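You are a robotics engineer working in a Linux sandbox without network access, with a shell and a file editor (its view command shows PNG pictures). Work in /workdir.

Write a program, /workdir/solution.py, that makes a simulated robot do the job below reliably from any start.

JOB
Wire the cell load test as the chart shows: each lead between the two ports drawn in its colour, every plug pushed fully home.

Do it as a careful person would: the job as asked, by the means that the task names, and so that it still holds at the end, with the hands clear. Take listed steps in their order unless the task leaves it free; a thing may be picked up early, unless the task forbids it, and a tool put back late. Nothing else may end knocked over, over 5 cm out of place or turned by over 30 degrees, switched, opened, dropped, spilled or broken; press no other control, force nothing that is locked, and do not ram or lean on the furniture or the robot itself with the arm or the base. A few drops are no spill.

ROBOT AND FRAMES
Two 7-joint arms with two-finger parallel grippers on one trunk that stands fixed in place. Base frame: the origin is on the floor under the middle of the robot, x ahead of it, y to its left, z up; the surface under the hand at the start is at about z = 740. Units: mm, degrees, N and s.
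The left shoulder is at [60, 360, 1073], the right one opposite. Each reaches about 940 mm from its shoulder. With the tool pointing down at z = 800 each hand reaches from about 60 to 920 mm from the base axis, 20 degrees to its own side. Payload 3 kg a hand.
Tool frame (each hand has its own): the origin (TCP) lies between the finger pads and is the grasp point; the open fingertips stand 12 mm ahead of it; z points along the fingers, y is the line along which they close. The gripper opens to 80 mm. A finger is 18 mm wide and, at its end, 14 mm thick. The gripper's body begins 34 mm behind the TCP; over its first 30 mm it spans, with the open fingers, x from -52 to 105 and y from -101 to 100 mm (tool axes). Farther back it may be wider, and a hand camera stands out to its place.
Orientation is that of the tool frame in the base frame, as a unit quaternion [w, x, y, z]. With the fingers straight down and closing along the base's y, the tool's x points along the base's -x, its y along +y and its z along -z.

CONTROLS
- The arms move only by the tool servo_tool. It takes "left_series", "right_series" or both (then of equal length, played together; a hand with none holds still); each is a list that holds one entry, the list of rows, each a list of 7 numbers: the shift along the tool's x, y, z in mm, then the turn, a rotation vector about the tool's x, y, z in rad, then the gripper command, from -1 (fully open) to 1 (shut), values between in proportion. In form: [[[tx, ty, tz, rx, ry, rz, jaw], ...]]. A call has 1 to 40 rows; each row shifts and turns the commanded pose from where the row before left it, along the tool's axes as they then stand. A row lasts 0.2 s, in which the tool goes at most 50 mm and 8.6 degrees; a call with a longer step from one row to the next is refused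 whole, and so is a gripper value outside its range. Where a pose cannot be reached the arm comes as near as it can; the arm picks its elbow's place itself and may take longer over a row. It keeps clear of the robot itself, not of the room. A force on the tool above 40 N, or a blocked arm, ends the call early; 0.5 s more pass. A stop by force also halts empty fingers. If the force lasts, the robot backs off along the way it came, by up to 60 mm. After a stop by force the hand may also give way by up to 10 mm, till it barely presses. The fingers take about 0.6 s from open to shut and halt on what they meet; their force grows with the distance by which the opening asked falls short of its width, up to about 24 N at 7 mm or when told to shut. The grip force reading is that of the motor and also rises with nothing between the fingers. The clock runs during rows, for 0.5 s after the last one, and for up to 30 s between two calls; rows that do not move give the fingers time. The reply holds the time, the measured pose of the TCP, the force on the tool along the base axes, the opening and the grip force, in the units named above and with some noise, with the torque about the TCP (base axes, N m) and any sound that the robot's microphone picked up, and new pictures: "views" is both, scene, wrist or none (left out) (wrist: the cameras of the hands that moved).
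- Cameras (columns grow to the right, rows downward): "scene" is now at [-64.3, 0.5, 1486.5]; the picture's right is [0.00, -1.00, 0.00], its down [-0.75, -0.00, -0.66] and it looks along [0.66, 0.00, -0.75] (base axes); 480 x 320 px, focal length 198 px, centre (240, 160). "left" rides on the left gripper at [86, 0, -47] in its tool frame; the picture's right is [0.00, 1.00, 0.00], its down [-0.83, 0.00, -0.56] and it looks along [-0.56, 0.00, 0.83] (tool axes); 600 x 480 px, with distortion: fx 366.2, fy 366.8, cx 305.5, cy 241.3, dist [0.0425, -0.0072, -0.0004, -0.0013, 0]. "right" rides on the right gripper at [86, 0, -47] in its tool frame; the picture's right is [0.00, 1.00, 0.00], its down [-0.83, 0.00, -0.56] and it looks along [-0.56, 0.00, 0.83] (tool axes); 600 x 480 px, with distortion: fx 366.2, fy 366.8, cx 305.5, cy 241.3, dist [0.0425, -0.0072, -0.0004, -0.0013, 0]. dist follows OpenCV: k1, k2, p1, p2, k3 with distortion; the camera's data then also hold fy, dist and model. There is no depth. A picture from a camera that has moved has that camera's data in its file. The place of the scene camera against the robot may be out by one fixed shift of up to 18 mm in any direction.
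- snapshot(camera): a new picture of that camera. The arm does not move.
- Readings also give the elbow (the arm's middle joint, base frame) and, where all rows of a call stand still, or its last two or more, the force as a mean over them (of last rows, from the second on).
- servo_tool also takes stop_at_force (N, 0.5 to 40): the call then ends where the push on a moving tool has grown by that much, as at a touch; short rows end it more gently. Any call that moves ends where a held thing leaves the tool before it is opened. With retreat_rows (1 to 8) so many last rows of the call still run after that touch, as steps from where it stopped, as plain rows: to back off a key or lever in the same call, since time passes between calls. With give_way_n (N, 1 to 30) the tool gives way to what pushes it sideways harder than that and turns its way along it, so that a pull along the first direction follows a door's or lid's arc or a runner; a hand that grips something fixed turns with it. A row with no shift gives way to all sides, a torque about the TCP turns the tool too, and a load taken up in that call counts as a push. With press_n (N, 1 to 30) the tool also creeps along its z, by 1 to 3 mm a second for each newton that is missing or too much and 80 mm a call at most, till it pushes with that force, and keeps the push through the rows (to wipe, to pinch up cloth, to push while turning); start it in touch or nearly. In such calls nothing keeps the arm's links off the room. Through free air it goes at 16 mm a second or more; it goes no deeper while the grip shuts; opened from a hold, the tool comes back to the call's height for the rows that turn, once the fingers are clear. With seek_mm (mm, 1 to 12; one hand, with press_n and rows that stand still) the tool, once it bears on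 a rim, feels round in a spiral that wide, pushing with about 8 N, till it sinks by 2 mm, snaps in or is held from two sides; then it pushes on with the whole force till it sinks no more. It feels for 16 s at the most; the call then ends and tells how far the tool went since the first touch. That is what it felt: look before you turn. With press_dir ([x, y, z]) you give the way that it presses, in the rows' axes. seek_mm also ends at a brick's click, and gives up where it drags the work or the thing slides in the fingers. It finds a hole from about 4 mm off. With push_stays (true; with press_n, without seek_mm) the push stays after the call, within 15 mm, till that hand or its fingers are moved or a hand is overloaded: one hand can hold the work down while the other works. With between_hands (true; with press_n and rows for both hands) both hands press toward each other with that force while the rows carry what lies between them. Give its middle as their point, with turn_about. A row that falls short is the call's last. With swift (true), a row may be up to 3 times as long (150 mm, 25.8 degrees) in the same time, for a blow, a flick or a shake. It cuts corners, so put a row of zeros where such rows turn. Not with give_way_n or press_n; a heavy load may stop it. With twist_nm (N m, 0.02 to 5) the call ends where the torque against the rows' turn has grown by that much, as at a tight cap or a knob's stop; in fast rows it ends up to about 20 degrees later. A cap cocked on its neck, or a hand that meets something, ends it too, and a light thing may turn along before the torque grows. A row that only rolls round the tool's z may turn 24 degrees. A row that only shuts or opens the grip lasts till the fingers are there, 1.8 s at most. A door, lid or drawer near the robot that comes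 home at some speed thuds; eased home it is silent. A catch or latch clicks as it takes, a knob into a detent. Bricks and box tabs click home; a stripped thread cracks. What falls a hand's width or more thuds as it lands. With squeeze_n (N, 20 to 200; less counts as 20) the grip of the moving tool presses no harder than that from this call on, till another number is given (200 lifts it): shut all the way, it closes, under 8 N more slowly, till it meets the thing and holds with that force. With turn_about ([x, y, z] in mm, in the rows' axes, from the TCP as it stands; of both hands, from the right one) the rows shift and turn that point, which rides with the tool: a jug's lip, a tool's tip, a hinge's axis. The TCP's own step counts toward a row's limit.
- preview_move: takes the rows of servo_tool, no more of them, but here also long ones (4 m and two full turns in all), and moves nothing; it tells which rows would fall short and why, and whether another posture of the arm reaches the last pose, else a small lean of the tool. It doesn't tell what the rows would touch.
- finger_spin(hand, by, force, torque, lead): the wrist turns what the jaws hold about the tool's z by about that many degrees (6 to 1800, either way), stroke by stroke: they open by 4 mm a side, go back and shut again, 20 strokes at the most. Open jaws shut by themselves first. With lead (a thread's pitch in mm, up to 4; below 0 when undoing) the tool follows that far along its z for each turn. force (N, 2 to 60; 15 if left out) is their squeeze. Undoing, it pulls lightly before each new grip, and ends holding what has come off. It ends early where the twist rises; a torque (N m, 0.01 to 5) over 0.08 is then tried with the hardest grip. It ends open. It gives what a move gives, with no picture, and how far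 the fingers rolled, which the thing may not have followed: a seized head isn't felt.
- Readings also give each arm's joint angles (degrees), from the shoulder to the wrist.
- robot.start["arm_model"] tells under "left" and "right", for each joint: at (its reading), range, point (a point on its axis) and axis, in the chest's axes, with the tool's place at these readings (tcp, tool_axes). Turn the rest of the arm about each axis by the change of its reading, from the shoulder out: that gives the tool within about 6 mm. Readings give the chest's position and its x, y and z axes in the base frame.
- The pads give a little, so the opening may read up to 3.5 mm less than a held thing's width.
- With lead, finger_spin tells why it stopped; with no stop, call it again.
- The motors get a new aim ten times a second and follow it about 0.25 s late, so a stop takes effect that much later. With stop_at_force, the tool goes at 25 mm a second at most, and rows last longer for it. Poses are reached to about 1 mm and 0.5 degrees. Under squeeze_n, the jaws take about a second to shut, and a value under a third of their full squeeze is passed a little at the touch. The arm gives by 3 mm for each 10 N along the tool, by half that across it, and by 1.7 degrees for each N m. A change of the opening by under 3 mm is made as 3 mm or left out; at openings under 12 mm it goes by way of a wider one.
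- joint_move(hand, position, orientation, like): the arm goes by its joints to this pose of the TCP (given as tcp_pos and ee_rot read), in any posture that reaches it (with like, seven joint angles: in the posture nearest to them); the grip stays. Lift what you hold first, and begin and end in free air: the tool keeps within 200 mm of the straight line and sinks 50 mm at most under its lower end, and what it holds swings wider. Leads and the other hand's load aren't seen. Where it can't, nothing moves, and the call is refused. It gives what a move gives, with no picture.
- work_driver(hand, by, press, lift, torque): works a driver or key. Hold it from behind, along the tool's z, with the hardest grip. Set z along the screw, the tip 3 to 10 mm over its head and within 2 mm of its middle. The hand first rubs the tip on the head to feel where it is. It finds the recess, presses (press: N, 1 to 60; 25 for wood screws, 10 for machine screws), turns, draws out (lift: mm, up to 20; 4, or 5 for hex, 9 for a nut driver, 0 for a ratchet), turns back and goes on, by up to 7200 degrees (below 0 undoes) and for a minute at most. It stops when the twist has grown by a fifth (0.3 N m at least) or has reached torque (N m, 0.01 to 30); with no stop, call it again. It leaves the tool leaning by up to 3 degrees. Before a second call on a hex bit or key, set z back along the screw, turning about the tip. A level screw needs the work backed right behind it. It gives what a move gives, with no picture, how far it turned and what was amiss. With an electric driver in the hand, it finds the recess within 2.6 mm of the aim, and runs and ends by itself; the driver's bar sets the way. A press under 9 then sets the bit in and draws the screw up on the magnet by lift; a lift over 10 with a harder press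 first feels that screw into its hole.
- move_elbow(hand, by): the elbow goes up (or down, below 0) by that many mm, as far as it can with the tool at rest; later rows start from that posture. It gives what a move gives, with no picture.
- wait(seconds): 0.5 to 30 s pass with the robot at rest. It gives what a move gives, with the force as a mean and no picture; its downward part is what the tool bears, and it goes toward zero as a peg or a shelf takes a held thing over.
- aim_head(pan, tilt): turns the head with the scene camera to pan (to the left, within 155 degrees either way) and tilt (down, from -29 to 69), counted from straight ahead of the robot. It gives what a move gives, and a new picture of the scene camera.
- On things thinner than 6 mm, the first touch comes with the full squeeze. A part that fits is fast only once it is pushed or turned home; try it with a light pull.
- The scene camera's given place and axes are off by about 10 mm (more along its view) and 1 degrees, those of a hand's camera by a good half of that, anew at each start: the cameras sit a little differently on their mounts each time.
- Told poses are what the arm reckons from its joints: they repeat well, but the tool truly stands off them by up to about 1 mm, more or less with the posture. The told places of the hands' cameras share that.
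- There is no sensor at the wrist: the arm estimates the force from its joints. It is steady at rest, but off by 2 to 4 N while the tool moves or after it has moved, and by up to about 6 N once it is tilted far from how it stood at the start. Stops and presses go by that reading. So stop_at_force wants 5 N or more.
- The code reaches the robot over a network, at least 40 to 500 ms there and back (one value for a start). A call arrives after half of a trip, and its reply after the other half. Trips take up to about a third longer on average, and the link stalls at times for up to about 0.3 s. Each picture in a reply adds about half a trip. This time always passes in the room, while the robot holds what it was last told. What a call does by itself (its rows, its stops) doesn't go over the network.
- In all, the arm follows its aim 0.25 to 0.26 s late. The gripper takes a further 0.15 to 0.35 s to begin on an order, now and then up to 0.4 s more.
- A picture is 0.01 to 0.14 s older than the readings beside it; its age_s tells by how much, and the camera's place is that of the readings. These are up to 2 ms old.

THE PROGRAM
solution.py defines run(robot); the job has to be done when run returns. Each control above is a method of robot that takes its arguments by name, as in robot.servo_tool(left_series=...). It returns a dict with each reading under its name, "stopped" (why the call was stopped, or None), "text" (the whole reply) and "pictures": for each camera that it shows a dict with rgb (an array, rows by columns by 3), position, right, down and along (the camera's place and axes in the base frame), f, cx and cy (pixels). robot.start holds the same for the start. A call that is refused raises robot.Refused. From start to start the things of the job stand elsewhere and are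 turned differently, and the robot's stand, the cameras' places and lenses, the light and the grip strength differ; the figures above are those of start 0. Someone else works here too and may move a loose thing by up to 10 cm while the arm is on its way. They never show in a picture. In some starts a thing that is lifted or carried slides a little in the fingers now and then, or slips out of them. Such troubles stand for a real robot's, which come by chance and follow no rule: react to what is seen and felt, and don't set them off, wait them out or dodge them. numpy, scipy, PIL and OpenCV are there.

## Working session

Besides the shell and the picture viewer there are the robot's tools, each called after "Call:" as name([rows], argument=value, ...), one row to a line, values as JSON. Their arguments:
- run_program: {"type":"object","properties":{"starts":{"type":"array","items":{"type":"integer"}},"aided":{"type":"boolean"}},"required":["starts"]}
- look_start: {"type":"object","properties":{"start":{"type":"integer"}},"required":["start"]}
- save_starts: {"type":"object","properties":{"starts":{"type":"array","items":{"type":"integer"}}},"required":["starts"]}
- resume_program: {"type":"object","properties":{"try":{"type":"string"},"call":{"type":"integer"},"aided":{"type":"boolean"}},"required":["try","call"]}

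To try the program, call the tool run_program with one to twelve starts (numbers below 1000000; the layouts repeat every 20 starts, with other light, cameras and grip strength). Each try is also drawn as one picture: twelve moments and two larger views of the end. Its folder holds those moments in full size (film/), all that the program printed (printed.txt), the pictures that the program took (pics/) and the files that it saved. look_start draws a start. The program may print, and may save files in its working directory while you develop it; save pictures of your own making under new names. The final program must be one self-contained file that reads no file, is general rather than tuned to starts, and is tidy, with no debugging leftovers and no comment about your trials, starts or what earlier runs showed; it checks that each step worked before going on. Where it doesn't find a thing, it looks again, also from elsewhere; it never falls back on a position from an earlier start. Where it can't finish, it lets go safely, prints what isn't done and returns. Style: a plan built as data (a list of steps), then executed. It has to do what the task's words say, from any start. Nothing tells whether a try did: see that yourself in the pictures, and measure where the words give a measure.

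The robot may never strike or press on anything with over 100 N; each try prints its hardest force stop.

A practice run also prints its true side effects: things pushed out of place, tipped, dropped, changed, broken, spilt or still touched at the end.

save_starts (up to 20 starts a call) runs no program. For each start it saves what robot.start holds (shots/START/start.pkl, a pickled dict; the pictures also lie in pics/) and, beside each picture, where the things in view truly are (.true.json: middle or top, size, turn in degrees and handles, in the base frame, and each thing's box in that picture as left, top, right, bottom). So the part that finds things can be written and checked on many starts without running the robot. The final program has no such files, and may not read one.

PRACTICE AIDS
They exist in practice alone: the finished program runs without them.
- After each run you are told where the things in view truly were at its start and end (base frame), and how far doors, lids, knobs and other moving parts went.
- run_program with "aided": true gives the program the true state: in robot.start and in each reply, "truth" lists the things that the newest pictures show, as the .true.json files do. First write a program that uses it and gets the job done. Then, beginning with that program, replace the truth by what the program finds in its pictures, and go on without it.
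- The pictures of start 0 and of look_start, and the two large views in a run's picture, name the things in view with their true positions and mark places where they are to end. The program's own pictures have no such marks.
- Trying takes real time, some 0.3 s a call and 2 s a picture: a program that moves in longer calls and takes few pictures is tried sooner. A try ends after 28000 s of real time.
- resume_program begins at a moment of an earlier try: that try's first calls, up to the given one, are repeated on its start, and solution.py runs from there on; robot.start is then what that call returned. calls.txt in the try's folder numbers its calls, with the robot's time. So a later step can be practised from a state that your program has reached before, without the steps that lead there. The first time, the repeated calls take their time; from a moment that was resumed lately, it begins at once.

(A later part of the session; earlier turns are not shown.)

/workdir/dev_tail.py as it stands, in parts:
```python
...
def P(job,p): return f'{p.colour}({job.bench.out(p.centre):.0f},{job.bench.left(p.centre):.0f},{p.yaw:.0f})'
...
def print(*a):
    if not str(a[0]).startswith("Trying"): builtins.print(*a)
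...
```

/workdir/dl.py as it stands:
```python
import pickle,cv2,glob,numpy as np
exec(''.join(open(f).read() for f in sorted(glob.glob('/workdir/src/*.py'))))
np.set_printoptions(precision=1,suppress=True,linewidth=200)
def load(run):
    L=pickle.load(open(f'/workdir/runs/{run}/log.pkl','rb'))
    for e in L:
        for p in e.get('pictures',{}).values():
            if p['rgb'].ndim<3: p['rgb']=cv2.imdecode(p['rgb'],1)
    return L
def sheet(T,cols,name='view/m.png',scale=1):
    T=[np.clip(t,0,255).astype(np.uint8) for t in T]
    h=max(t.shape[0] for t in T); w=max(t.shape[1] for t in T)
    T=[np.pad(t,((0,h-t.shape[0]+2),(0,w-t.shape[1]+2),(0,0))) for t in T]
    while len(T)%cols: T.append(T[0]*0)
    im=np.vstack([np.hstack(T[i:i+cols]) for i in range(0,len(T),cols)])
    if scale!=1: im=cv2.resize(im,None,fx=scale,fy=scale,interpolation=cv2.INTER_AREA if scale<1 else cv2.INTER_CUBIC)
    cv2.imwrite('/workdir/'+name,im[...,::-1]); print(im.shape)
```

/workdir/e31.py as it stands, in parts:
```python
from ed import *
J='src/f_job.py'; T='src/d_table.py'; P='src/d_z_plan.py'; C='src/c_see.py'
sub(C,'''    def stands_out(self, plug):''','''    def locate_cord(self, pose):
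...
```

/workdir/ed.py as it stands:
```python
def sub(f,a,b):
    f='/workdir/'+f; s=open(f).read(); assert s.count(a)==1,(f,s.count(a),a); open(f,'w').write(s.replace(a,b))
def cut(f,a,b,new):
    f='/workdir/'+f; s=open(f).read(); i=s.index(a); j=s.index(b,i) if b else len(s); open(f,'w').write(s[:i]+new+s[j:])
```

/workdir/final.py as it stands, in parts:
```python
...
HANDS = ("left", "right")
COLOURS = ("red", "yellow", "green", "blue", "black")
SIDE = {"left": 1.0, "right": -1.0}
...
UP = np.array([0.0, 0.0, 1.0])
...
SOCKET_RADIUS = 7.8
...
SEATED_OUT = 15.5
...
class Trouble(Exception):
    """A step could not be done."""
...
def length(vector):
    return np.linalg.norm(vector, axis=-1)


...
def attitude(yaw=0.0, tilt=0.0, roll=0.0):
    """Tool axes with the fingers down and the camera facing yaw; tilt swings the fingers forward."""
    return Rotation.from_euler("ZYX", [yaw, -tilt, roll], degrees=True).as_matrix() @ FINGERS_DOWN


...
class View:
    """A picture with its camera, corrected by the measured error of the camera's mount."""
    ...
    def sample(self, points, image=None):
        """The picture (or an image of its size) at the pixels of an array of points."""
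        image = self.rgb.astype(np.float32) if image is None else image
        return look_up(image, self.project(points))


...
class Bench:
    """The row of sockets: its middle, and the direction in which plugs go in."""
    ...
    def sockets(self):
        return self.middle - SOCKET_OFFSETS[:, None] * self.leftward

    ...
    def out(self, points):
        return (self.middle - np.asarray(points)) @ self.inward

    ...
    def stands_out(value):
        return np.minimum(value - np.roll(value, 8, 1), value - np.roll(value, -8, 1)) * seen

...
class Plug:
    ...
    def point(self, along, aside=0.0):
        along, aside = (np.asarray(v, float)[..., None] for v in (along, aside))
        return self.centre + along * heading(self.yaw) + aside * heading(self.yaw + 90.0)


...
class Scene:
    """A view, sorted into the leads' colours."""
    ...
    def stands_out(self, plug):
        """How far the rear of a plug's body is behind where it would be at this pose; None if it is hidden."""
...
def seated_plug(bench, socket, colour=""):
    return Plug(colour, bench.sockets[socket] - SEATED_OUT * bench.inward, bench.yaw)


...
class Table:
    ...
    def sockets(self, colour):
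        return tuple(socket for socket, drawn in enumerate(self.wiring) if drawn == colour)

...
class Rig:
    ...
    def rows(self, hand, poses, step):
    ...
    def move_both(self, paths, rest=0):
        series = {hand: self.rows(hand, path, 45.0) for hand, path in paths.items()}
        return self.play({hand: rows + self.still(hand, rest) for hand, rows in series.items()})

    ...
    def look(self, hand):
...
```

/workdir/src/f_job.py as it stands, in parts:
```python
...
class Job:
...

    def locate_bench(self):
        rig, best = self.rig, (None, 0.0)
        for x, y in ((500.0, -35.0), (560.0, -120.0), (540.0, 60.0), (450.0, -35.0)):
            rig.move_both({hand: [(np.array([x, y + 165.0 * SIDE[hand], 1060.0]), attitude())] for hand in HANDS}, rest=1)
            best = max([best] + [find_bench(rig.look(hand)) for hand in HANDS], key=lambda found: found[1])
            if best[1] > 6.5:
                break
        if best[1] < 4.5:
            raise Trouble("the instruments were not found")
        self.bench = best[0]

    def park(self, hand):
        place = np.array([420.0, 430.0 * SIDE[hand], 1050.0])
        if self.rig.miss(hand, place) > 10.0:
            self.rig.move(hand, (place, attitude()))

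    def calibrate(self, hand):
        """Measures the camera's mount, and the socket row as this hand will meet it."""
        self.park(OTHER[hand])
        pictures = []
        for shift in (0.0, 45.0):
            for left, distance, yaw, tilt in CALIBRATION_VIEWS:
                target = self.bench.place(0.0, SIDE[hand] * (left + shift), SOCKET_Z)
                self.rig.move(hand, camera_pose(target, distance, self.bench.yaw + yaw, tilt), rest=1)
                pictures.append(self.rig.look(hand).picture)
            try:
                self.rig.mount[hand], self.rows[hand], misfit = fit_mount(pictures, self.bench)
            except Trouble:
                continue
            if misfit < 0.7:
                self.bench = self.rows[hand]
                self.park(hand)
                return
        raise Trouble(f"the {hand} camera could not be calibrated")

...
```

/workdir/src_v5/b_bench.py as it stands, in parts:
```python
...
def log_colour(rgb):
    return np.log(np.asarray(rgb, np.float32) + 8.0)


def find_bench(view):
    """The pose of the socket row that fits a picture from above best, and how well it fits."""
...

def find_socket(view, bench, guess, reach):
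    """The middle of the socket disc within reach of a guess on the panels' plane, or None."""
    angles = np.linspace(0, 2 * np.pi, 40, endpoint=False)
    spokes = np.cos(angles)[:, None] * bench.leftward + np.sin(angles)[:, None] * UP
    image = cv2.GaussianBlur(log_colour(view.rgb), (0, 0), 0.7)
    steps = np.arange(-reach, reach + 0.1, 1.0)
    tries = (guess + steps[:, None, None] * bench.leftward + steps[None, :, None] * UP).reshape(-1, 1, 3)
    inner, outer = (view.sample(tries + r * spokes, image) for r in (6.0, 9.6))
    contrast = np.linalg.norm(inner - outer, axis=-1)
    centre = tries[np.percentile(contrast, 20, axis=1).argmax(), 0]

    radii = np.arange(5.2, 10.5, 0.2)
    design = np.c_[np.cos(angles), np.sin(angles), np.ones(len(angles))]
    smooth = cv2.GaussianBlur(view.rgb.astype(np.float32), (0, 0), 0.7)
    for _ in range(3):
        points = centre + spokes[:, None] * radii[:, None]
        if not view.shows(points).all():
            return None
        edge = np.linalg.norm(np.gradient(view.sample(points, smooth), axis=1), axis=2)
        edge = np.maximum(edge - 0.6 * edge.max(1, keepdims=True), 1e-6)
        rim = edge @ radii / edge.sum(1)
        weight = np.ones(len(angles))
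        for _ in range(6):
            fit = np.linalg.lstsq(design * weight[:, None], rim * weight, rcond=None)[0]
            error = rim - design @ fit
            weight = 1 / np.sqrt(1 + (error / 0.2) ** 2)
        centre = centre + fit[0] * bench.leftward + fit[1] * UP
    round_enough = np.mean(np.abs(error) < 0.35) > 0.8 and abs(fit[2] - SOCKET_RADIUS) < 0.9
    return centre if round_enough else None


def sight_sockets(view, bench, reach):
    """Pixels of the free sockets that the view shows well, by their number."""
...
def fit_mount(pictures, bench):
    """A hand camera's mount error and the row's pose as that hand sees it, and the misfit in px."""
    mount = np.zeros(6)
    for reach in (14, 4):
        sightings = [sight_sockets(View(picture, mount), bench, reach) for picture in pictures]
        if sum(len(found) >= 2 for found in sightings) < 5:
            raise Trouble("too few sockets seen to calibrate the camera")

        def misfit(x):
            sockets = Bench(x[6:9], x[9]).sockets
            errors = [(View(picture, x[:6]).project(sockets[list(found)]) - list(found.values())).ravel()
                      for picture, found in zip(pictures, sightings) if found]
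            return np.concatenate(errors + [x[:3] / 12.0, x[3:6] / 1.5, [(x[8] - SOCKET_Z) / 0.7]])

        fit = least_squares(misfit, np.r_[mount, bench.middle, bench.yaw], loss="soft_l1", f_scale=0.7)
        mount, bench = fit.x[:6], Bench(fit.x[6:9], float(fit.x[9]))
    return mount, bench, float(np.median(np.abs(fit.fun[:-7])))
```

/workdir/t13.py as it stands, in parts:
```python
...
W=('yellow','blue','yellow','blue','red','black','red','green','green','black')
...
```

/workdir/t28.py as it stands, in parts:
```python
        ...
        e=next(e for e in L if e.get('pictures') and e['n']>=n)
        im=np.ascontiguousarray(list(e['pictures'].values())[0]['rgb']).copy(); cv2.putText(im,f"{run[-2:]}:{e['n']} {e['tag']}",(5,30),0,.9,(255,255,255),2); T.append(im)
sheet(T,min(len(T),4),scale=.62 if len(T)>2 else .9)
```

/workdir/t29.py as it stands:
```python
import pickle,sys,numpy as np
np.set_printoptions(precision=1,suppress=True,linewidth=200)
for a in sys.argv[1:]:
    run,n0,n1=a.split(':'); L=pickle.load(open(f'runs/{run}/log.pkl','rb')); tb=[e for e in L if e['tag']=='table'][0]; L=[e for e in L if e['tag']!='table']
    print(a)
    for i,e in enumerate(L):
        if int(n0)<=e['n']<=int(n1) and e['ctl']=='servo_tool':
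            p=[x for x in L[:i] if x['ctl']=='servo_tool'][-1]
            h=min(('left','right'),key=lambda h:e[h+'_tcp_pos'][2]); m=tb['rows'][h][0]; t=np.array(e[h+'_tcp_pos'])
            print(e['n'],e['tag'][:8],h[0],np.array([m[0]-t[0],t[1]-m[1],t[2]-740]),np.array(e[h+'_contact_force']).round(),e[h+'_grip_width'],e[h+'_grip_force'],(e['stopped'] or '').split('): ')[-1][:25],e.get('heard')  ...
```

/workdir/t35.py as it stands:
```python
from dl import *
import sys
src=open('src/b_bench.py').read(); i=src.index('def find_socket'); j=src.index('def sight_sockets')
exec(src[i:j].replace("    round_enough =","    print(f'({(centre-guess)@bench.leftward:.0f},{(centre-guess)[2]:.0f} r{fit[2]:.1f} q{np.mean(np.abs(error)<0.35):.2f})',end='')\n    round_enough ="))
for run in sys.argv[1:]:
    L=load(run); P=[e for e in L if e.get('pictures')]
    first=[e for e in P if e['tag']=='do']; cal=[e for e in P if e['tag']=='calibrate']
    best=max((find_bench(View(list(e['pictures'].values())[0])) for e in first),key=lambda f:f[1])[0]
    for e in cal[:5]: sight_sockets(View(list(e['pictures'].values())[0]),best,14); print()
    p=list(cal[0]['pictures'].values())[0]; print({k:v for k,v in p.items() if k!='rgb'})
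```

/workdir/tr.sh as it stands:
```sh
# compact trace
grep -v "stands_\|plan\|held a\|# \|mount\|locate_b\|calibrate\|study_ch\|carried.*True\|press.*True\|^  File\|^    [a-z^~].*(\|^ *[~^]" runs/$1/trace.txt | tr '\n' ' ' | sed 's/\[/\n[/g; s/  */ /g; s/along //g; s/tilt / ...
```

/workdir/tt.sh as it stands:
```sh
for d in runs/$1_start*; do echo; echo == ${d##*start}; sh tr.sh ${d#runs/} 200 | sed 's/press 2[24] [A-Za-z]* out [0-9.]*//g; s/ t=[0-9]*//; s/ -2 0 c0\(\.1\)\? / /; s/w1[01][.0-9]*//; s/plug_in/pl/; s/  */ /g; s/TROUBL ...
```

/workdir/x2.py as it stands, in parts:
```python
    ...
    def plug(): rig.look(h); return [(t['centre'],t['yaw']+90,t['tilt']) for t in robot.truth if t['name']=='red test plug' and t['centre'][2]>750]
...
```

```bash
cd /workdir && sed -i 's/^exec(\(.*\))$/import dl; exec(\1,dl.__dict__)/' t35.py && python3 t35.py 023_start55 023_start54 | grep -v position
```

```text
(1,-8 r8.7 q1.00)(-3,-8 r8.7 q1.00)(-9,-8 r8.7 q1.00)(-13,-8 r8.7 q1.00)
(6,-13 r9.2 q1.00)(-5,-14 r9.2 q0.97)(-10,-12 r7.2 q0.28)(14,10 r6.9 q0.38)
(8,-14 r6.7 q0.23)(3,-17 r9.1 q0.72)(-11,-14 r6.8 q0.25)(-12,8 r8.0 q0.30)
(1,-12 r9.0 q1.00)(-4,-12 r9.0 q0.85)(-13,-9 r6.5 q0.20)(3,12 r7.5 q0.23)
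(4,-8 r8.7 q1.00)(1,-8 r8.7 q1.00)(-3,-8 r8.7 q1.00)(-11,-8 r8.8 q1.00)(-15,-8 r8.8 q0.85)(13,14 r7.1 q0.40)
(-12,-5 r8.0 q1.00)(-11,-5 r8.1 q1.00)(-12,-5 r8.1 q1.00)(-13,-5 r8.2 q1.00)(-14,-6 r8.2 q1.00)
(-8,-9 r8.4 q1.00)(-12,-11 r8.5 q1.00)(-15,-11 r8.6 q1.00)(16,-2 r7.4 q0.47)
(-10,-6 r8.2 q1.00)(-11,-7 r8.2 q1.00)(-13,-8 r8.3 q1.00)(-16,-9 r8.4 q1.00)
(-14,-2 r7.9 q1.00)(-13,-2 r7.9 q1.00)(-13,-3 r8.1 q1.00)
(-12,-4 r8.0 q1.00)(-12,-4 r8.0 q1.00)(-12,-4 r8.0 q1.00)(-12,-4 r8.0 q1.00)(-12,-4 r8.1 q1.00)(-13,-4 r8.2 q1.00)(-16,-5 r8.3 q1.00)
```

```bash
cd /workdir && python3 - <<'E'
from ed import *
cut('src/b_bench.py','def find_socket','    design = np.c_','''def find_socket(view, bench, guess, reach):
    """The middle of the socket disc within reach of a guess on the panels' plane, or None.

    A guess that is far out may also be at the wrong distance, so the disc may look smaller or larger.
    """
    angles = np.linspace(0, 2 * np.pi, 40, endpoint=False)
    spokes = np.cos(angles)[:, None] * bench.leftward + np.sin(angles)[:, None] * UP
    image = cv2.GaussianBlur(log_colour(view.rgb), (0, 0), 0.7)
    steps = np.arange(-reach, reach + 0.1, 1.0)
    tries = (guess + steps[:, None, None] * bench.leftward + steps[None, :, None] * UP).reshape(-1, 1, 3)
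    scales = 1.0 + reach / 130.0 * np.array([-1.0, 0.0, 1.0])
    contrast = [np.percentile(length(view.sample(tries + 6.0 * scale * spokes, image)
                                     - view.sample(tries + 9.6 * scale * spokes, image)), 20, axis=1) for scale in scales]
    size, place = np.unravel_index(np.argmax(contrast), np.shape(contrast))
    centre = tries[place, 0]

    radii = scales[size] * np.arange(5.2, 10.5, 0.2)
''')
sub('src/b_bench.py','abs(fit[2] - SOCKET_RADIUS) < 0.9','abs(fit[2] - SOCKET_RADIUS) < 0.5 + reach / 10.0')
cut('src/b_bench.py','    for reach in (14, 4):','        def misfit','''    for reach, least in ((20, 3), (12, 4), (4, 6)):
        sightings = [sight_sockets(View(picture, mount), bench, reach) for picture in pictures]
        if sum(len(found) >= 2 for found in sightings) < least:
            raise Trouble("too few sockets seen to calibrate the camera")

''')
cut('src/f_job.py','    def locate_bench','    def park','''    def locate_bench(self):
        """Finds the socket row roughly, for each hand by its own camera as far as that sees it."""
        rig, best = self.rig, {hand: (None, 0.0) for hand in HANDS}
        for x, y in ((500.0, -35.0), (560.0, -120.0), (540.0, 60.0), (450.0, -35.0)):
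            rig.move_both({hand: [(np.array([x, y + 165.0 * SIDE[hand], 1060.0]), attitude())] for hand in HANDS}, rest=1)
            best = {hand: max(best[hand], find_bench(rig.look(hand)), key=lambda found: found[1]) for hand in HANDS}
            self.bench, score = max(best.values(), key=lambda found: found[1])
            if score > 6.5:
                break
        if score < 4.5:
            raise Trouble("the instruments were not found")
        for hand, (row, score) in best.items():
            self.rows[hand] = row if score > 4.5 and length(row.middle - self.bench.middle) < 35.0 else self.bench

''')
cut('src/f_job.py','            try:\n                self.rig.mount[hand]','        raise Trouble(f"the {hand} camera','''            for guess in (self.rows[hand], self.bench):
                mount, row, misfit = fit_mount(pictures, guess)
                if misfit < 0.7:
                    self.rig.mount[hand], self.rows[hand], self.bench = mount, row, row
                    self.park(hand)
                    return
''')
sub('src/b_bench.py','''            raise Trouble("too few sockets seen to calibrate the camera")''','''            return mount, bench, np.inf''')
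E
cat > t36.py <<'E'
from dl import *
import sys,time
rng=np.random.default_rng(0)
for run in sorted(sum((glob.glob('runs/'+a+'*') for a in sys.argv[1:]),[])):
    L=load(run[5:]); P=[e for e in L if e.get('pictures')]; tb=[e for e in L if e['tag']=='table']; s=run[-2:]
    for h in HANDS:
        cal=[e['pictures'][h] for e in P if e['tag']=='calibrate' and h in e['pictures']]
        if not cal: continue
        own,sc=max((find_bench(View(e['pictures'][h])) for e in P[:8] if e['tag']=='do' and h in e['pictures']),key=lambda f:f[1])
        t=time.time(); m,b,f=fit_mount(cal[:8],own); t=time.time()-t
        d=rng.normal(size=2); d=np.r_[10*d/np.linalg.norm(d),0]; m2,b2,f2=fit_mount(cal[:8],Bench(own.middle+d,own.yaw+rng.choice([-1,1])))
        s+=f' | {len(cal)} sc{sc:.1f} m{m[:3].round()} own{(own.middle-b.middle)[:2].round()} f{f:.2f} d{length(b.middle-tb[0]["rows"][h][0]) if tb else 0:.1f} p{length(b2.middle-b.middle):.1f}'
    print(s.replace('.]',']').replace('. ',' ').replace('  ',' '),flush=True)
E
python3 t36.py 021 > /tmp/a.txt & python3 t36.py 023; wait; cat /tmp/a.txt
```

```text
50 | 8 sc8.0 m[ 0 -1 7] own[ 3 -1] f0.17 d0.0 p0.0 | 8 sc7.8 m[-3 3 -2] own[-5 -2] f0.14 d0.0 p0.0
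51 | 8 sc7.5 m[ 0 -4 -14] own[-1 6] f0.15 d0.0 p0.0 | 8 sc9.9 m[-2 -3 6] own[ 2 -3] f0.22 d0.0 p0.0
52 | 8 sc7.0 m[0 4 6] own[-9 6] f0.19 d0.0 p0.0 | 8 sc9.8 m[ -7 -0 -13] own[ 3 -2] f0.18 d0.0 p0.0
53 | 8 sc8.0 m[-5 -2 -1] own[-1 4] f0.14 d0.0 p0.0 | 8 sc7.8 m[ 4 -1 8] own[-1 -8] f0.14 d0.0 p0.0
54 | 8 sc8.0 m[-2 -2 -4] own[-1 6] f0.11 d0.0 p0.0 | 8 sc7.8 m[6 4 0] own[ -5 -10] f0.23 d0.0 p0.0
55 | 16 sc7.9 m[ 1 3 12] own[-5 -3] f0.13 d0.0 p0.0
56 | 8 sc8.7 m[5 3 2] own[-9 -2] f0.16 d0.0 p0.0 | 16 sc7.7 m[ -0 -2 -11] own[ 1 -7] f0.16 d0.1 p0.0
57 | 16 sc8.0 m[ 3 1 15] own[ -9 -10] f0.14 d0.3 p0.0 | 8 sc10.0 m[-2 3 4] own[-1 -4] f0.14 d0.0 p0.0
58 | 8 sc8.0 m[-4 2 5] own[-0 3] f0.25 d0.0 p0.0 | 8 sc8.8 m[ 3  2 -10] own[-2 -3] f0.25 d0.0 p0.0
59 | 8 sc8.9 m[ 6 3 -7] own[-4 2] f0.22 d0.0 p0.0 | 8 sc9.0 m[-2 5 1] own[-7 0] f0.17 d0.0 p0.0
40 | 8 sc10.0 m[-3 -1 -3] own[-1 2] f0.23 d0.0 p0.0 | 8 sc7.9 m[ 0 -6 -13] own[ 3 -4] f0.18 d0.0 p0.0
41 | 8 sc8.0 m[ 7 -0 -3] own[-0 -8] f0.17 d0.0 p0.0 | 8 sc9.9 m[ 1  2 -11] own[-7 -0] f0.11 d0.0 p0.0
42 | 8 sc10.0 m[-3 -0 -4] own[5 2] f0.19 d0.0 p0.0 | 8 sc8.0 m[-5 -0 -1] own[-1 5] f0.23 d0.0 p0.0
43 | 16 sc8.0 m[-2 1 12] own[-3 4] f0.17 d0.6 p0.0 | 8 sc8.0 m[ 1 4 -2] own[-5 -9] f0.15 d0.0 p0.0
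44 | 8 sc7.8 m[ 5 1 -5] own[-2 1] f0.21 d0.0 p0.0 | 8 sc8.8 m[1 5 4] own[-6 -5] f0.14 d0.0 p0.0
45 | 8 sc8.0 m[ 7 -4 -6] own[-1 -8] f0.18 d0.0 p0.0 | 8 sc7.8 m[ 4 -0 0] own[-2 -9] f0.22 d0.0 p0.0
46 | 8 sc6.0 m[-0 -1 3] own[-6 1] f0.11 d0.0 p0.0 | 8 sc9.9 m[-1 -3 -8] own[3 1] f0.14 d0.0 p0.0
47 | 8 sc8.0 m[-1 -3 -4] own[-1 -1] f0.13 d0.0 p0.0 | 8 sc7.9 m[ 1 -2 -3] own[-6 -2] f0.14 d0.1 p0.0
48 | 8 sc10.0 m[-3 -1 -3] own[3 7] f0.14 d0.0 p0.0 | 16 sc8.0 m[-0 6 8] own[-8 8] f0.20 d0.1 p0.0
49 | 8 sc9.8 m[0 3 3] own[ 1 -0] f0.15 d0.0 p0.0 | 8 sc5.7 m[-2 6 -6] own[-8 -5] f0.17 d0.1 p0.0
```

```bash
cd /workdir && sh tt.sh 023 | grep -A1 "== 51\|== 58\|== 59\|== 52\|== 56\|== 57" | grep -v "^--"; for d in runs/023_*; do echo ${d##*start} $(grep -h "stands_out" $d/trace.txt | awk '{printf "%s ", substr($3,1,5)}'); done;  grep -n "passed its" runs/023_*/trace.txt
```

```text
== 51
 [47] pl yellow(133,19,-7) 0 l -3 0 c0  [64] shift yellow(127,-38,-37) 2 r 11 0 c0.1  [78] pl yellow(131,190,-31) 2 r -3 0 c0.1 back58 press 30 False out 26.8 !! the yellow plug did not snap into CELL S+  [103] pl yellow(113,171,-52) 2 r -3 0 c0.3  [120] pl black(214,48,-7) 5 r -7 0 c0.1 back40 press 30 False out 27.9 !! the black plug did not snap into CELL OUT-  [145] pl black(116,-36,-26) 5 r -3 0 c0  [164] tow black(15,-2,0)  [179] pl black(242,111,69) 5 r -3 0 c0.2 back34  [205] pl black(247,-148,153) 9 r -3 0 c0  [222] draw red(139,108,-10)  [235] pl red(207,70,-13) 6 r -3 0 c0.6  [256] pl red(205,119,61) 4 r -3 0 c0.1  [275] draw green(70,108,-13)  [288] pl green(79,61,-10) 8 r -3 0 c0  [310] pl green(136,121,83) 7 r -3 0 c0.4  [327] pl blue(100,-251,-5) 3 r -3 0 c0  [344] pl blue(101,-236,-77) 1 r -3 12 c0  [382] push_home 5 press 30 False out 26.5  [405] push_home 9 press 30 False out 21.8  [428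] unlink 9  [450] pl black(242,242,78) 5 r -3 0 c0  [469] pl black(214,-12,33) 9 r -3 0 c0.1  [500] push_home 5 press 30 False out 21.8  [523] push_home 9 press 30 False out 18 real 1004  
== 52
 [47] pl black(115,-74,-8) 5 r -3 0 c0  [66] pl black(115,-132,-41) 9 r -3 0 c0  [83] pl yellow(129,27,-6) 0 l -3 0 c0  [100] pl yellow(114,-3,-76) 2 r -3 0 c0 back5  [120] pl red(69,59,-5) 6 r -3 0 c0.1  [141] pl red(66,112,27) 4 !! in way  [152] pl red(62,110,21) 4 r -10 12 c1.2 back31  [170] pl green(157,26,-21) 8 !! in way  [181] pl green(146,25,-20) 8 r -3 0 c1 w12.5 back11 !! the green lead was held back  [197] pl red(31,68,13) 4 r -3 0 c0.1 back17  [217] pl green(167,147,-8) 8 r -3 0 c0.3 back15  [237] pl green(147,18,-19) 7 !! in way  [248] pl green(144,22,28) 7 r -3 0 c0.8  [267] pl blue(147,-199,-30) 3 r -3 0 c0.1  [295] draw blue(175,-221,-83)  [308] draw blue(180,-89,-87)  [321] pl blue(186,18,-54) 1 r -3 0 c0.1 back24 real 571  
== 56
 [63] pl yellow(111,21,14) 0 l -3 0 c0  [80] pl yellow(91,-41,-51) 2 r -3 12 c0  [97] pl black(151,-93,-70) 9 r -3 0 c0  [121] draw black(34,87,20)  [134] pl black(130,46,53) 5 l -3 0 c0  [153] draw red(139,133,-3) !! the red lead was held back  [166] pl red(154,85,0) 6 l -3 0 c0  [183] pl red(196,141,-3) 4 !! in way  [194] draw red(194,138,59)  [207] pl red(212,112,67) 4 l -3 0 c0 back13  [225] pl blue(213,-190,28) 3 r -3 0 c0  [244] pl blue(156,-201,-85) 1 l -3 0 c0  [261] draw green(70,195,18)  [274] pl green(204,170,6) 8 r -3 0 c0 back16  [296] pl green(193,112,104) 7 r -3 0 c0.4 real 562  
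== 57
 [63] pl yellow(110,21,18) 0 l -3 0 c0  [80] pl yellow(75,-17,-72) 2 l -3 0 roll7 c0  [97] pl black(93,-179,-2) 9 r -3 0 c0  [116] pl black(90,-127,14) 5 r -3 0 c0  [133] pl green(188,90,11) 8 r -3 0 c0.1 back19  [153] pl green(204,116,97) 7 r -3 0 c0  [170] pl red(76,73,8) 6 r -3 0 c0  [192] shift red(80,125,54) 4 !! in way  [203] draw red(82,123,54)  [216] pl red(102,96,57) 4 r -3 0 c0 back12  [239] pl blue(92,-238,34) 3 r -3 0 c0 back20  [257] shift blue(76,-239,-63) 1 r 11 0 roll7 c0.1  [271] pl blue(140,46,16) 1 l -3 0 c0  [305] push_home 9 press 30 False out 21.3 real 548  
== 58
 [56] pl black(131,-130,19) 9 r -3 0 c0  [75] pl black(141,-75,62) 5 r -3 0 c0  [94] pl green(164,175,-21) 8 r -3 0 c0  [113] pl green(134,134,81) 7 r 2 0 c0  [136] push_home 7 press 30 False out 20.7  [148] push_home 7 press 30 False out 23.5  [160] unlink 7  [183] pl green(242,150,87) 7 r -3 0 c0  [211] shift green(206,-177,-156) 8 l -3 0 c0  [225] pl green(129,-135,-85) 8 r -3 0 c0  [244] pl yellow(146,-30,-17) 0 l -3 0 c0  [267] pl yellow(139,26,-62) 2 r -3 0 c0  [284] draw red(85,139,10) !! in way  [295] draw red(85,140,10)  [308] pl red(94,101,-29) 6 r -3 0 c0.4  [325] pl red(168,46,-110) 4 l -3 0 c0  [342] pl blue(143,-199,14) 3 r -3 0 c0.1 back9  [362] pl blue(113,-225,-75) 1 r -3 0 c0  [395] push_home 1 press 30 False out 21.7 real 713  
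== 59
 [47] pl black(85,-72,-31) 5 r -3 0 c0  [66] pl black(110,-121,-34) 9 r -3 0 c0  [83] shift green(77,211,23) 8 l -3 0 c0  [97] pl green(114,143,-2) 8 r -10 0 c0.2  [114] pl green(117,142,80) 7 r -3 0 c0  [131] pl yellow(150,-28,-17) 0 l -3 0 c0  [148] pl yellow(133,74,-77) 2 l 2 0 c0.2  [167] pl red(94,74,-50) 6 r -3 0 c0  [184] pl red(61,92,34) 4 l -3 12 c0 back7  [202] pl blue(135,-211,32) 3 r -3 12 c0 back13  [220] shift blue(99,-228,-70) 1 r -3 12 c0.1  [234] pl blue(178,-26,-35) 1 l -3 0 c0  [263] push_home 5 press 30 False out 22.4 real 540  
50 0.5 0.5 0.25 0.5 -0.5 None 0.25 1.0 0.5 None
51 -0.25 -0.75 0.75 0.5 0.0 2.0 0.0 None 0.25 5.0 -0.5 -0.5 1.0 0.75 0.0 2.5 0.0 None -0.25 4.75 -0.5 -0.75 0.75 0.25 0.0 2.25 0.0 None 0.25 5.0 0.0 -0.5 0.75 0.25 -0.25 1.75 0.75 0.25 0.25 None -0.5 -0.75 0.75 0.75 -0.25 2.5 1.0 0.75 0.0 1.5 0.0 -0.25 1.0 0.5 -0.25 1.75 0.75 0.25 0.0 None
52 0.5 0.25 0.75 0.25 0.0 -0.25 0.25 0.25 0.25 -0.75
53 0.5 0.25 0.25 0.0 0.0 -0.75 0.0 0.25 -0.5 0.0
54 0.25 0.0 -0.25 0.0 0.0 -0.25 0.5 0.5 0.25 0.25
55
56 0.75 0.25 0.75 0.5 0.0 0.75 0.0 0.0 0.25 -0.75
57 0.5 0.25 0.5 0.5 0.5 0.5 0.75 0.75 0.5 1.75 0.25 0.0 0.5 0.25 0.5 0.75 1.0 0.5 0.25 1.25
58 0.25 0.5 None None 0.0 -0.5 0.25 0.75 -0.25 -1.0 0.5 0.25 None None 0.5 -0.5 -0.25 0.0 -0.25 -0.25
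59 0.5 0.25 0.75 0.25 0.5 1.25 0.5 0.0 0.0 0.5 0.5 0.5 0.75 0.25 0.25 1.25 0.25 0.5 0.25 0.25
runs/023_start59/trace.txt:16:     # 60 let_go the force on the tool passed its limit a | None
```

```bash
cd /workdir && python3 vt.py 023_start58 1 13
```

```text
20
(1056, 1516, 3)
```

View /workdir/view/m.png

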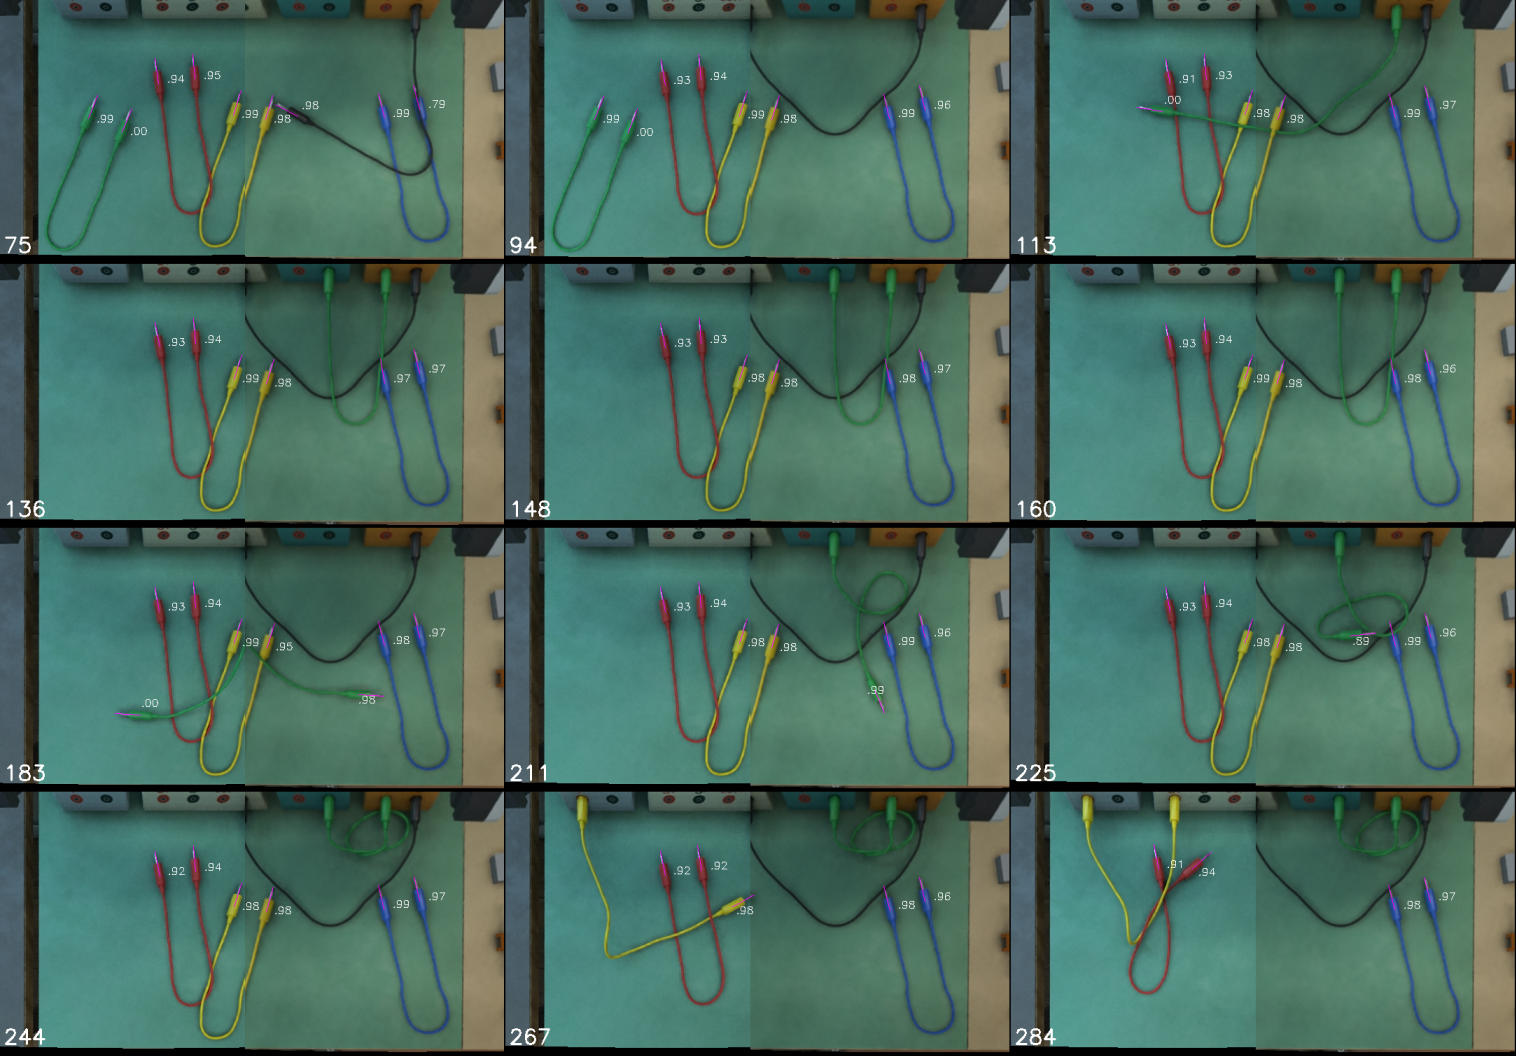

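```bash
cd /workdir && cat > t37.py <<'E'
from dl import *
import sys
T=[]
for a in sys.argv[1:]:
    run,_,sel=a.partition(':'); L=load(run); I=[e for e in L if e['tag']=='inspect' and e.get('pictures')]
    for k in map(int,sel.split(',')):
        e=I[k]; im=list(e['pictures'].values())[0]['rgb'][60:360,100:500].copy(); cv2.putText(im,f"{run[-2:]}:{e['n']}",(5,30),0,.9,(255,255,255),2); T.append(im)
sheet(T,4,scale=.95)
E
python3 t37.py 023_start58:-4,-3 023_start51:2,4,-3,-1 023_start57:4 023_start59:2; python3 t29.py 023_start59:56:62 023_start58:349:356
```

```text
(574, 1528, 3)
023_start59:56:62
56 plug_in r [21.7 -1.8 35. ] [-3. -1. -1.] 10.8 33.9 the force on the tool cha 
57 press r [21.3 -1.5 35.4] [-11.  -2.  -1.] 10.8 33.4  
58 press r [16.4 -1.6 35.1] [-31.  -7.   5.] 10.8 34.1  snap
59 let_go r [16.5 -1.6 35. ] [-2. -1.  2.] 20.9 0.0  
60 let_go r [ 8.4 -2.8 58.5] [ 0. -2. -2.] 20.9 0.1 the force on the tool pas 
61 let_go r [ 8.4 -2.7 58.2] [ 1. -2. -1.] 20.9 0.0  
62 let_go r [  8.2  -2.5 169.9] [ 0. -2. -4.] 20.9 0.0  
023_start58:349:356
349 pick_up r [ 152.5 -198.6   18.9] [ 0.  2. -0.] 10.6 43.0  
350 carry r [45.4 78.5 47.2] [ 2.  0. -2.] 10.6 43.0  
351 plug_in r [45.3 77.7 36.5] [ 0.  0. -2.] 10.6 43.2  
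352 plug_in r [21.5 78.3 36.1] [ 0. -1. -1.] 10.6 43.0 the force on the tool cha 
353 press r [19.9 78.5 37.3] [-1. -1. -2.] 10.6 43.0 it sank and bears again,  
354 press r [14.  78.7 35.9] [-29.  -8.   5.] 10.6 42.9  snap
355 let_go r [14.3 78.4 36. ] [ 1. -0. -1.] 20.5 0.0  
356 let_go r [11.2 79.4 42.2] [-1. -1. -2.] 20.9 0.1 the force on the tool cha 
```

View /workdir/view/m.png

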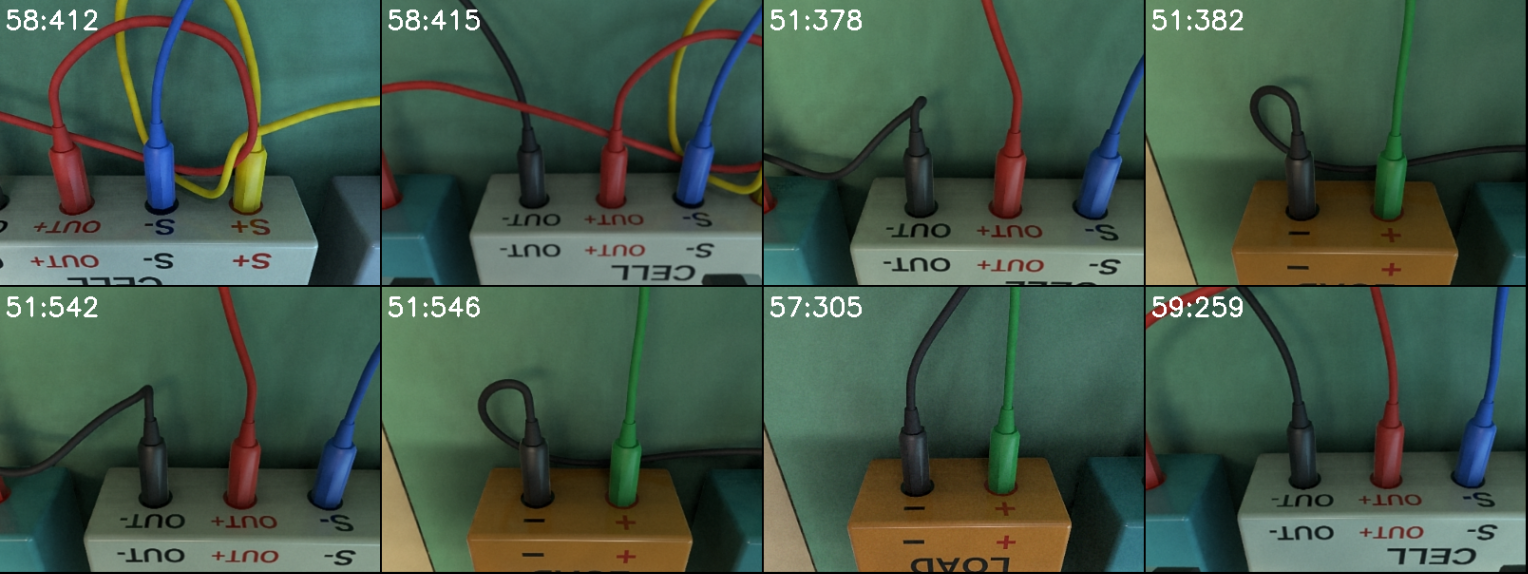

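```bash
cd /workdir && cat > t38.py <<'E'
from dl import *
import sys
from t13 import W
R=[]; D=[]
def front(view,plug):
    steps=np.arange(12.0,-3.0,-0.2)
    top=log_colour(view.sample(plug.point(SEATED_OUT-steps[:,None],np.arange(-2.0,2.1,0.5))+5.6*UP).mean(1))
    change=length(top[5:]-top[:-5]); 
    k=np.argmax(change>max(0.2,0.0))
    return steps[k+5]
for run in sorted(sum((glob.glob('runs/'+a+'*') for a in sys.argv[1:]),[])):
    L=load(run[5:]); tb=[e for e in L if e['tag']=='table']
    if not tb: continue
    tb=tb[-1]; S=[e for e in L if e.get('ctl')=='servo_tool']
    for a,b,c in zip(S,S[1:],S[2:]):
        if a['tag']=='press' and b['tag']=='let_go' and not c['stopped']:
            h=min(HANDS,key=lambda h:a[h+'_tcp_pos'][2]); R.append((-a[h+'_contact_force'][0],*(np.array(c[h+'_tcp_pos'])-b[h+'_tcp_pos'])[:2]))
    I=[e for e in L if e['tag']=='inspect' and e.get('pictures')][-5:]
    for e in I:
        h=list(e['pictures'])[0]; v=View(e['pictures'][h],tb['mount'][h]); row=Bench(*tb['rows'][h])
        pair=2*np.argmin([abs(row.sockets[k:k+2,1].mean()-v.position[1]) for k in range(0,10,2)])
        for s in (pair,pair+1): D.append((run[5:8]+run[-2:],s,e['pictures'][h],tb['mount'][h],tb['rows'][h]))
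R=np.array(R)
for lo,hi in ((0,18),(18,24),(24,28),(28,40)):
    m=(R[:,0]>lo)&(R[:,0]<=hi); print(lo,hi,m.sum(),np.percentile(R[m,1],[0,10,50,90,100]),np.percentile(R[m,2],[0,50,100]))
pickle.dump([(r,s,{**p,'rgb':cv2.imencode('.png',p['rgb'])[1]},m,row) for r,s,p,m,row in D],open('seated.pkl','wb'))
E
python3 t38.py 019 020 021 023; cat > t39.py <<'E'
from dl import *
from t13 import W
D=pickle.load(open('seated.pkl','rb')); rows={c:[] for c in range(10)}
for r,s,p,m,row in D:
    v=View({**p,'rgb':cv2.imdecode(p['rgb'],1)},m); plug=seated_plug(Bench(*row),s,W[s])
    steps=np.arange(10.0,-5.0,-0.125)
    im=v.sample(plug.point(SEATED_OUT-steps[:,None],np.arange(-2.5,2.6,0.125))+5.6*UP); rows[s].append(im[:,::1])
sheet([np.hstack(rows[s][::1][:36]) for s in (0,3,4,5,7,9)],1); print([r for r,s,*_ in D if s==3])
E
python3 t39.py
```

```text
0 18 75 [-0.7 -0.4  0.3  0.8  4. ] [-1.1  0.   0.9]
18 24 135 [3.1 4.  5.3 6.2 6.9] [-1.8  0.   1.5]
24 28 5 [5.9 6.2 6.7 7.4 7.8] [-1.4  0.4  1.4]
28 40 28 [5.4 5.8 7.1 8.2 9.1] [-2.5 -0.5  1.7]
(732, 1437, 3)
['01925', '01926', '01927', '01928', '01929', '01931', '01932', '01935', '01937', '01938', '02025', '02026', '02028', '02031', '02032', '02038', '02140', '02141', '02142', '02143', '02144', '02145', '02146', '02147', '02148', '02149', '02350', '02351', '02352', '02353', '02354', '02356', '02357', '02358', '02359']
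```

View /workdir/view/m.png

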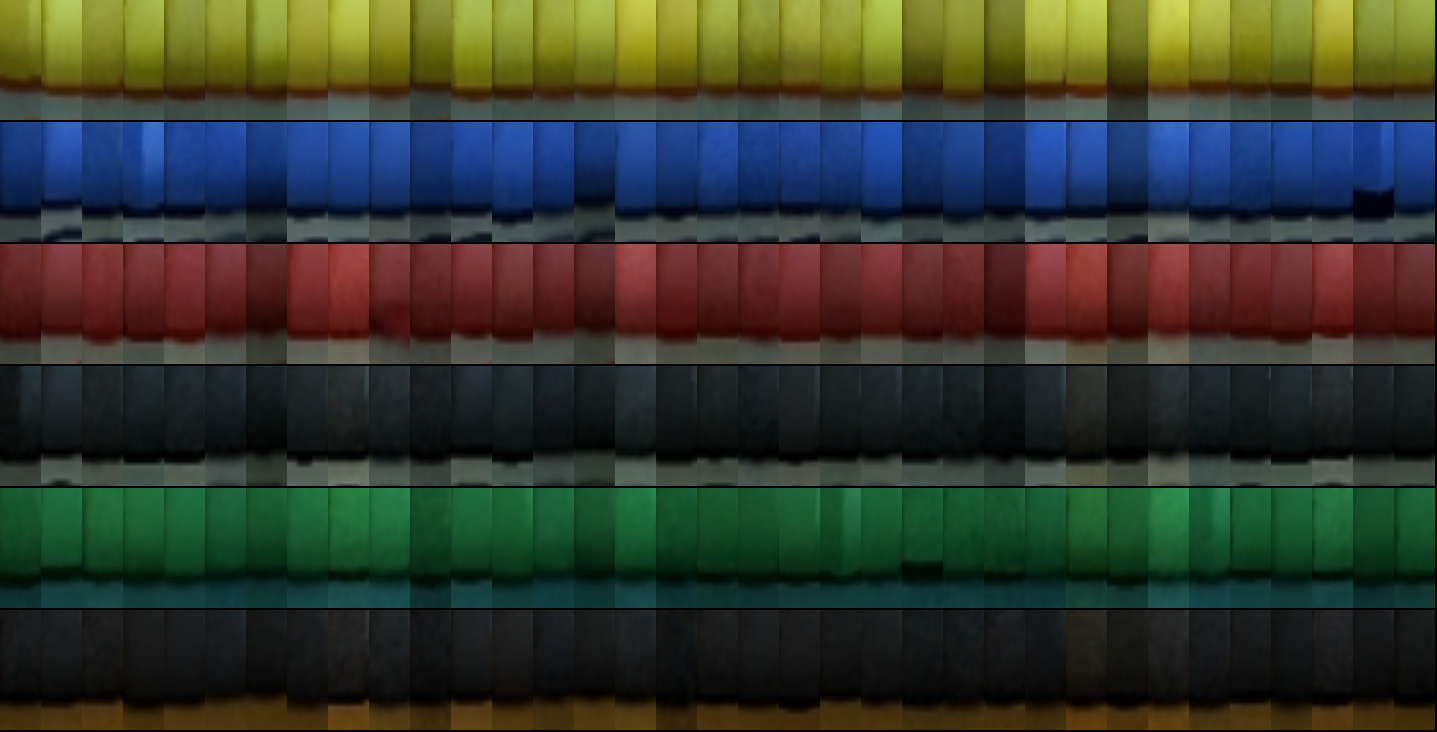

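```bash
cd /workdir && cat > t40.py <<'E'
from dl import *
from t13 import W
D=pickle.load(open('seated.pkl','rb')); out={c:[] for c in COLOURS}
def band(view,plug):
    steps=np.arange(8.0,-4.0,-0.2)
    green=view.sample(plug.point(SEATED_OUT-steps[:,None],np.arange(-2.5,2.6,0.5))+5.6*UP)[...,1].mean(1)+4.0
    change=(green[5:]-green[:-5])/(green[5:]+green[:-5])
    rim=20+change[20:].argmax(); edge=change[:rim].argmin()
    return 0.2*(rim-edge)-1.4, -change[edge]
for r,s,p,m,row in D:
    v=View({**p,'rgb':cv2.imdecode(p['rgb'],1)},m); b=Bench(*row); plug=seated_plug(b,s,W[s]); g,c=band(v,plug); rear=Scene(v,b).stands_out(plug)
    out[W[s]].append((g,c))
    if (g>0.7 and c>.1) or rear is None or rear>1.0: print(r,s,W[s][:3],f'{g:.1f} {c:.2f}',rear,end=' | ')
print()
for c in COLOURS: a=np.array(out[c]); print(c,np.percentile(a[:,0],[0,10,50,90,100]),(100*np.percentile(a[:,1],[0,10,50,90,100])).round())
E
python3 t40.py
```

```text
01925 0 yel 0.2 0.36 1.5 | 01926 2 yel -0.2 0.38 1.5 | 01926 3 blu -0.2 0.52 1.25 | 01928 5 bla -0.4 0.52 None | 01928 8 gre 0.8 0.41 1.5 | 01929 5 bla -0.4 0.51 1.5 | 01931 9 bla 0.2 0.15 1.5 | 01938 4 red 2.8 0.19 2.5 | 01938 5 bla -0.2 0.28 None | 02026 9 bla 0.2 0.39 1.75 | 02028 5 bla -0.2 0.53 2.0 | 02032 2 yel 0.0 0.31 1.75 | 02032 3 blu -0.2 0.34 None | 02032 4 red 0.0 0.19 None | 02032 6 red 2.0 0.17 0.5 | 02140 5 bla -0.4 0.47 1.5 | 02142 5 bla 0.2 0.31 1.5 | 02143 9 bla 0.0 0.46 1.75 | 02146 7 gre 0.8 0.55 1.5 | 02148 5 bla -0.2 0.31 None | 02350 5 bla -0.2 0.32 None | 02350 9 bla -0.2 0.42 None | 02351 5 bla -0.2 0.46 1.75 | 02351 9 bla -0.2 0.48 None | 02357 9 bla 0.0 0.54 1.25 | 02358 2 yel 0.0 0.40 None | 02358 3 blu 1.8 0.71 None | 02359 5 bla -0.2 0.41 1.25 | 
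red [-0.4 -0.2  0.2  0.4  2.8] [ 8. 13. 21. 33. 41.]
yellow [-0.2 -0.2  0.   0.2  0.6] [20. 25. 35. 43. 48.]
green [-0.4 -0.2  0.   0.2  0.8] [16. 20. 28. 41. 55.]
blue [-0.4 -0.4 -0.2  0.2  1.8] [20. 27. 46. 55. 71.]
black [-0.4 -0.4 -0.2  0.2  0.2] [15. 21. 33. 51. 60.]
```

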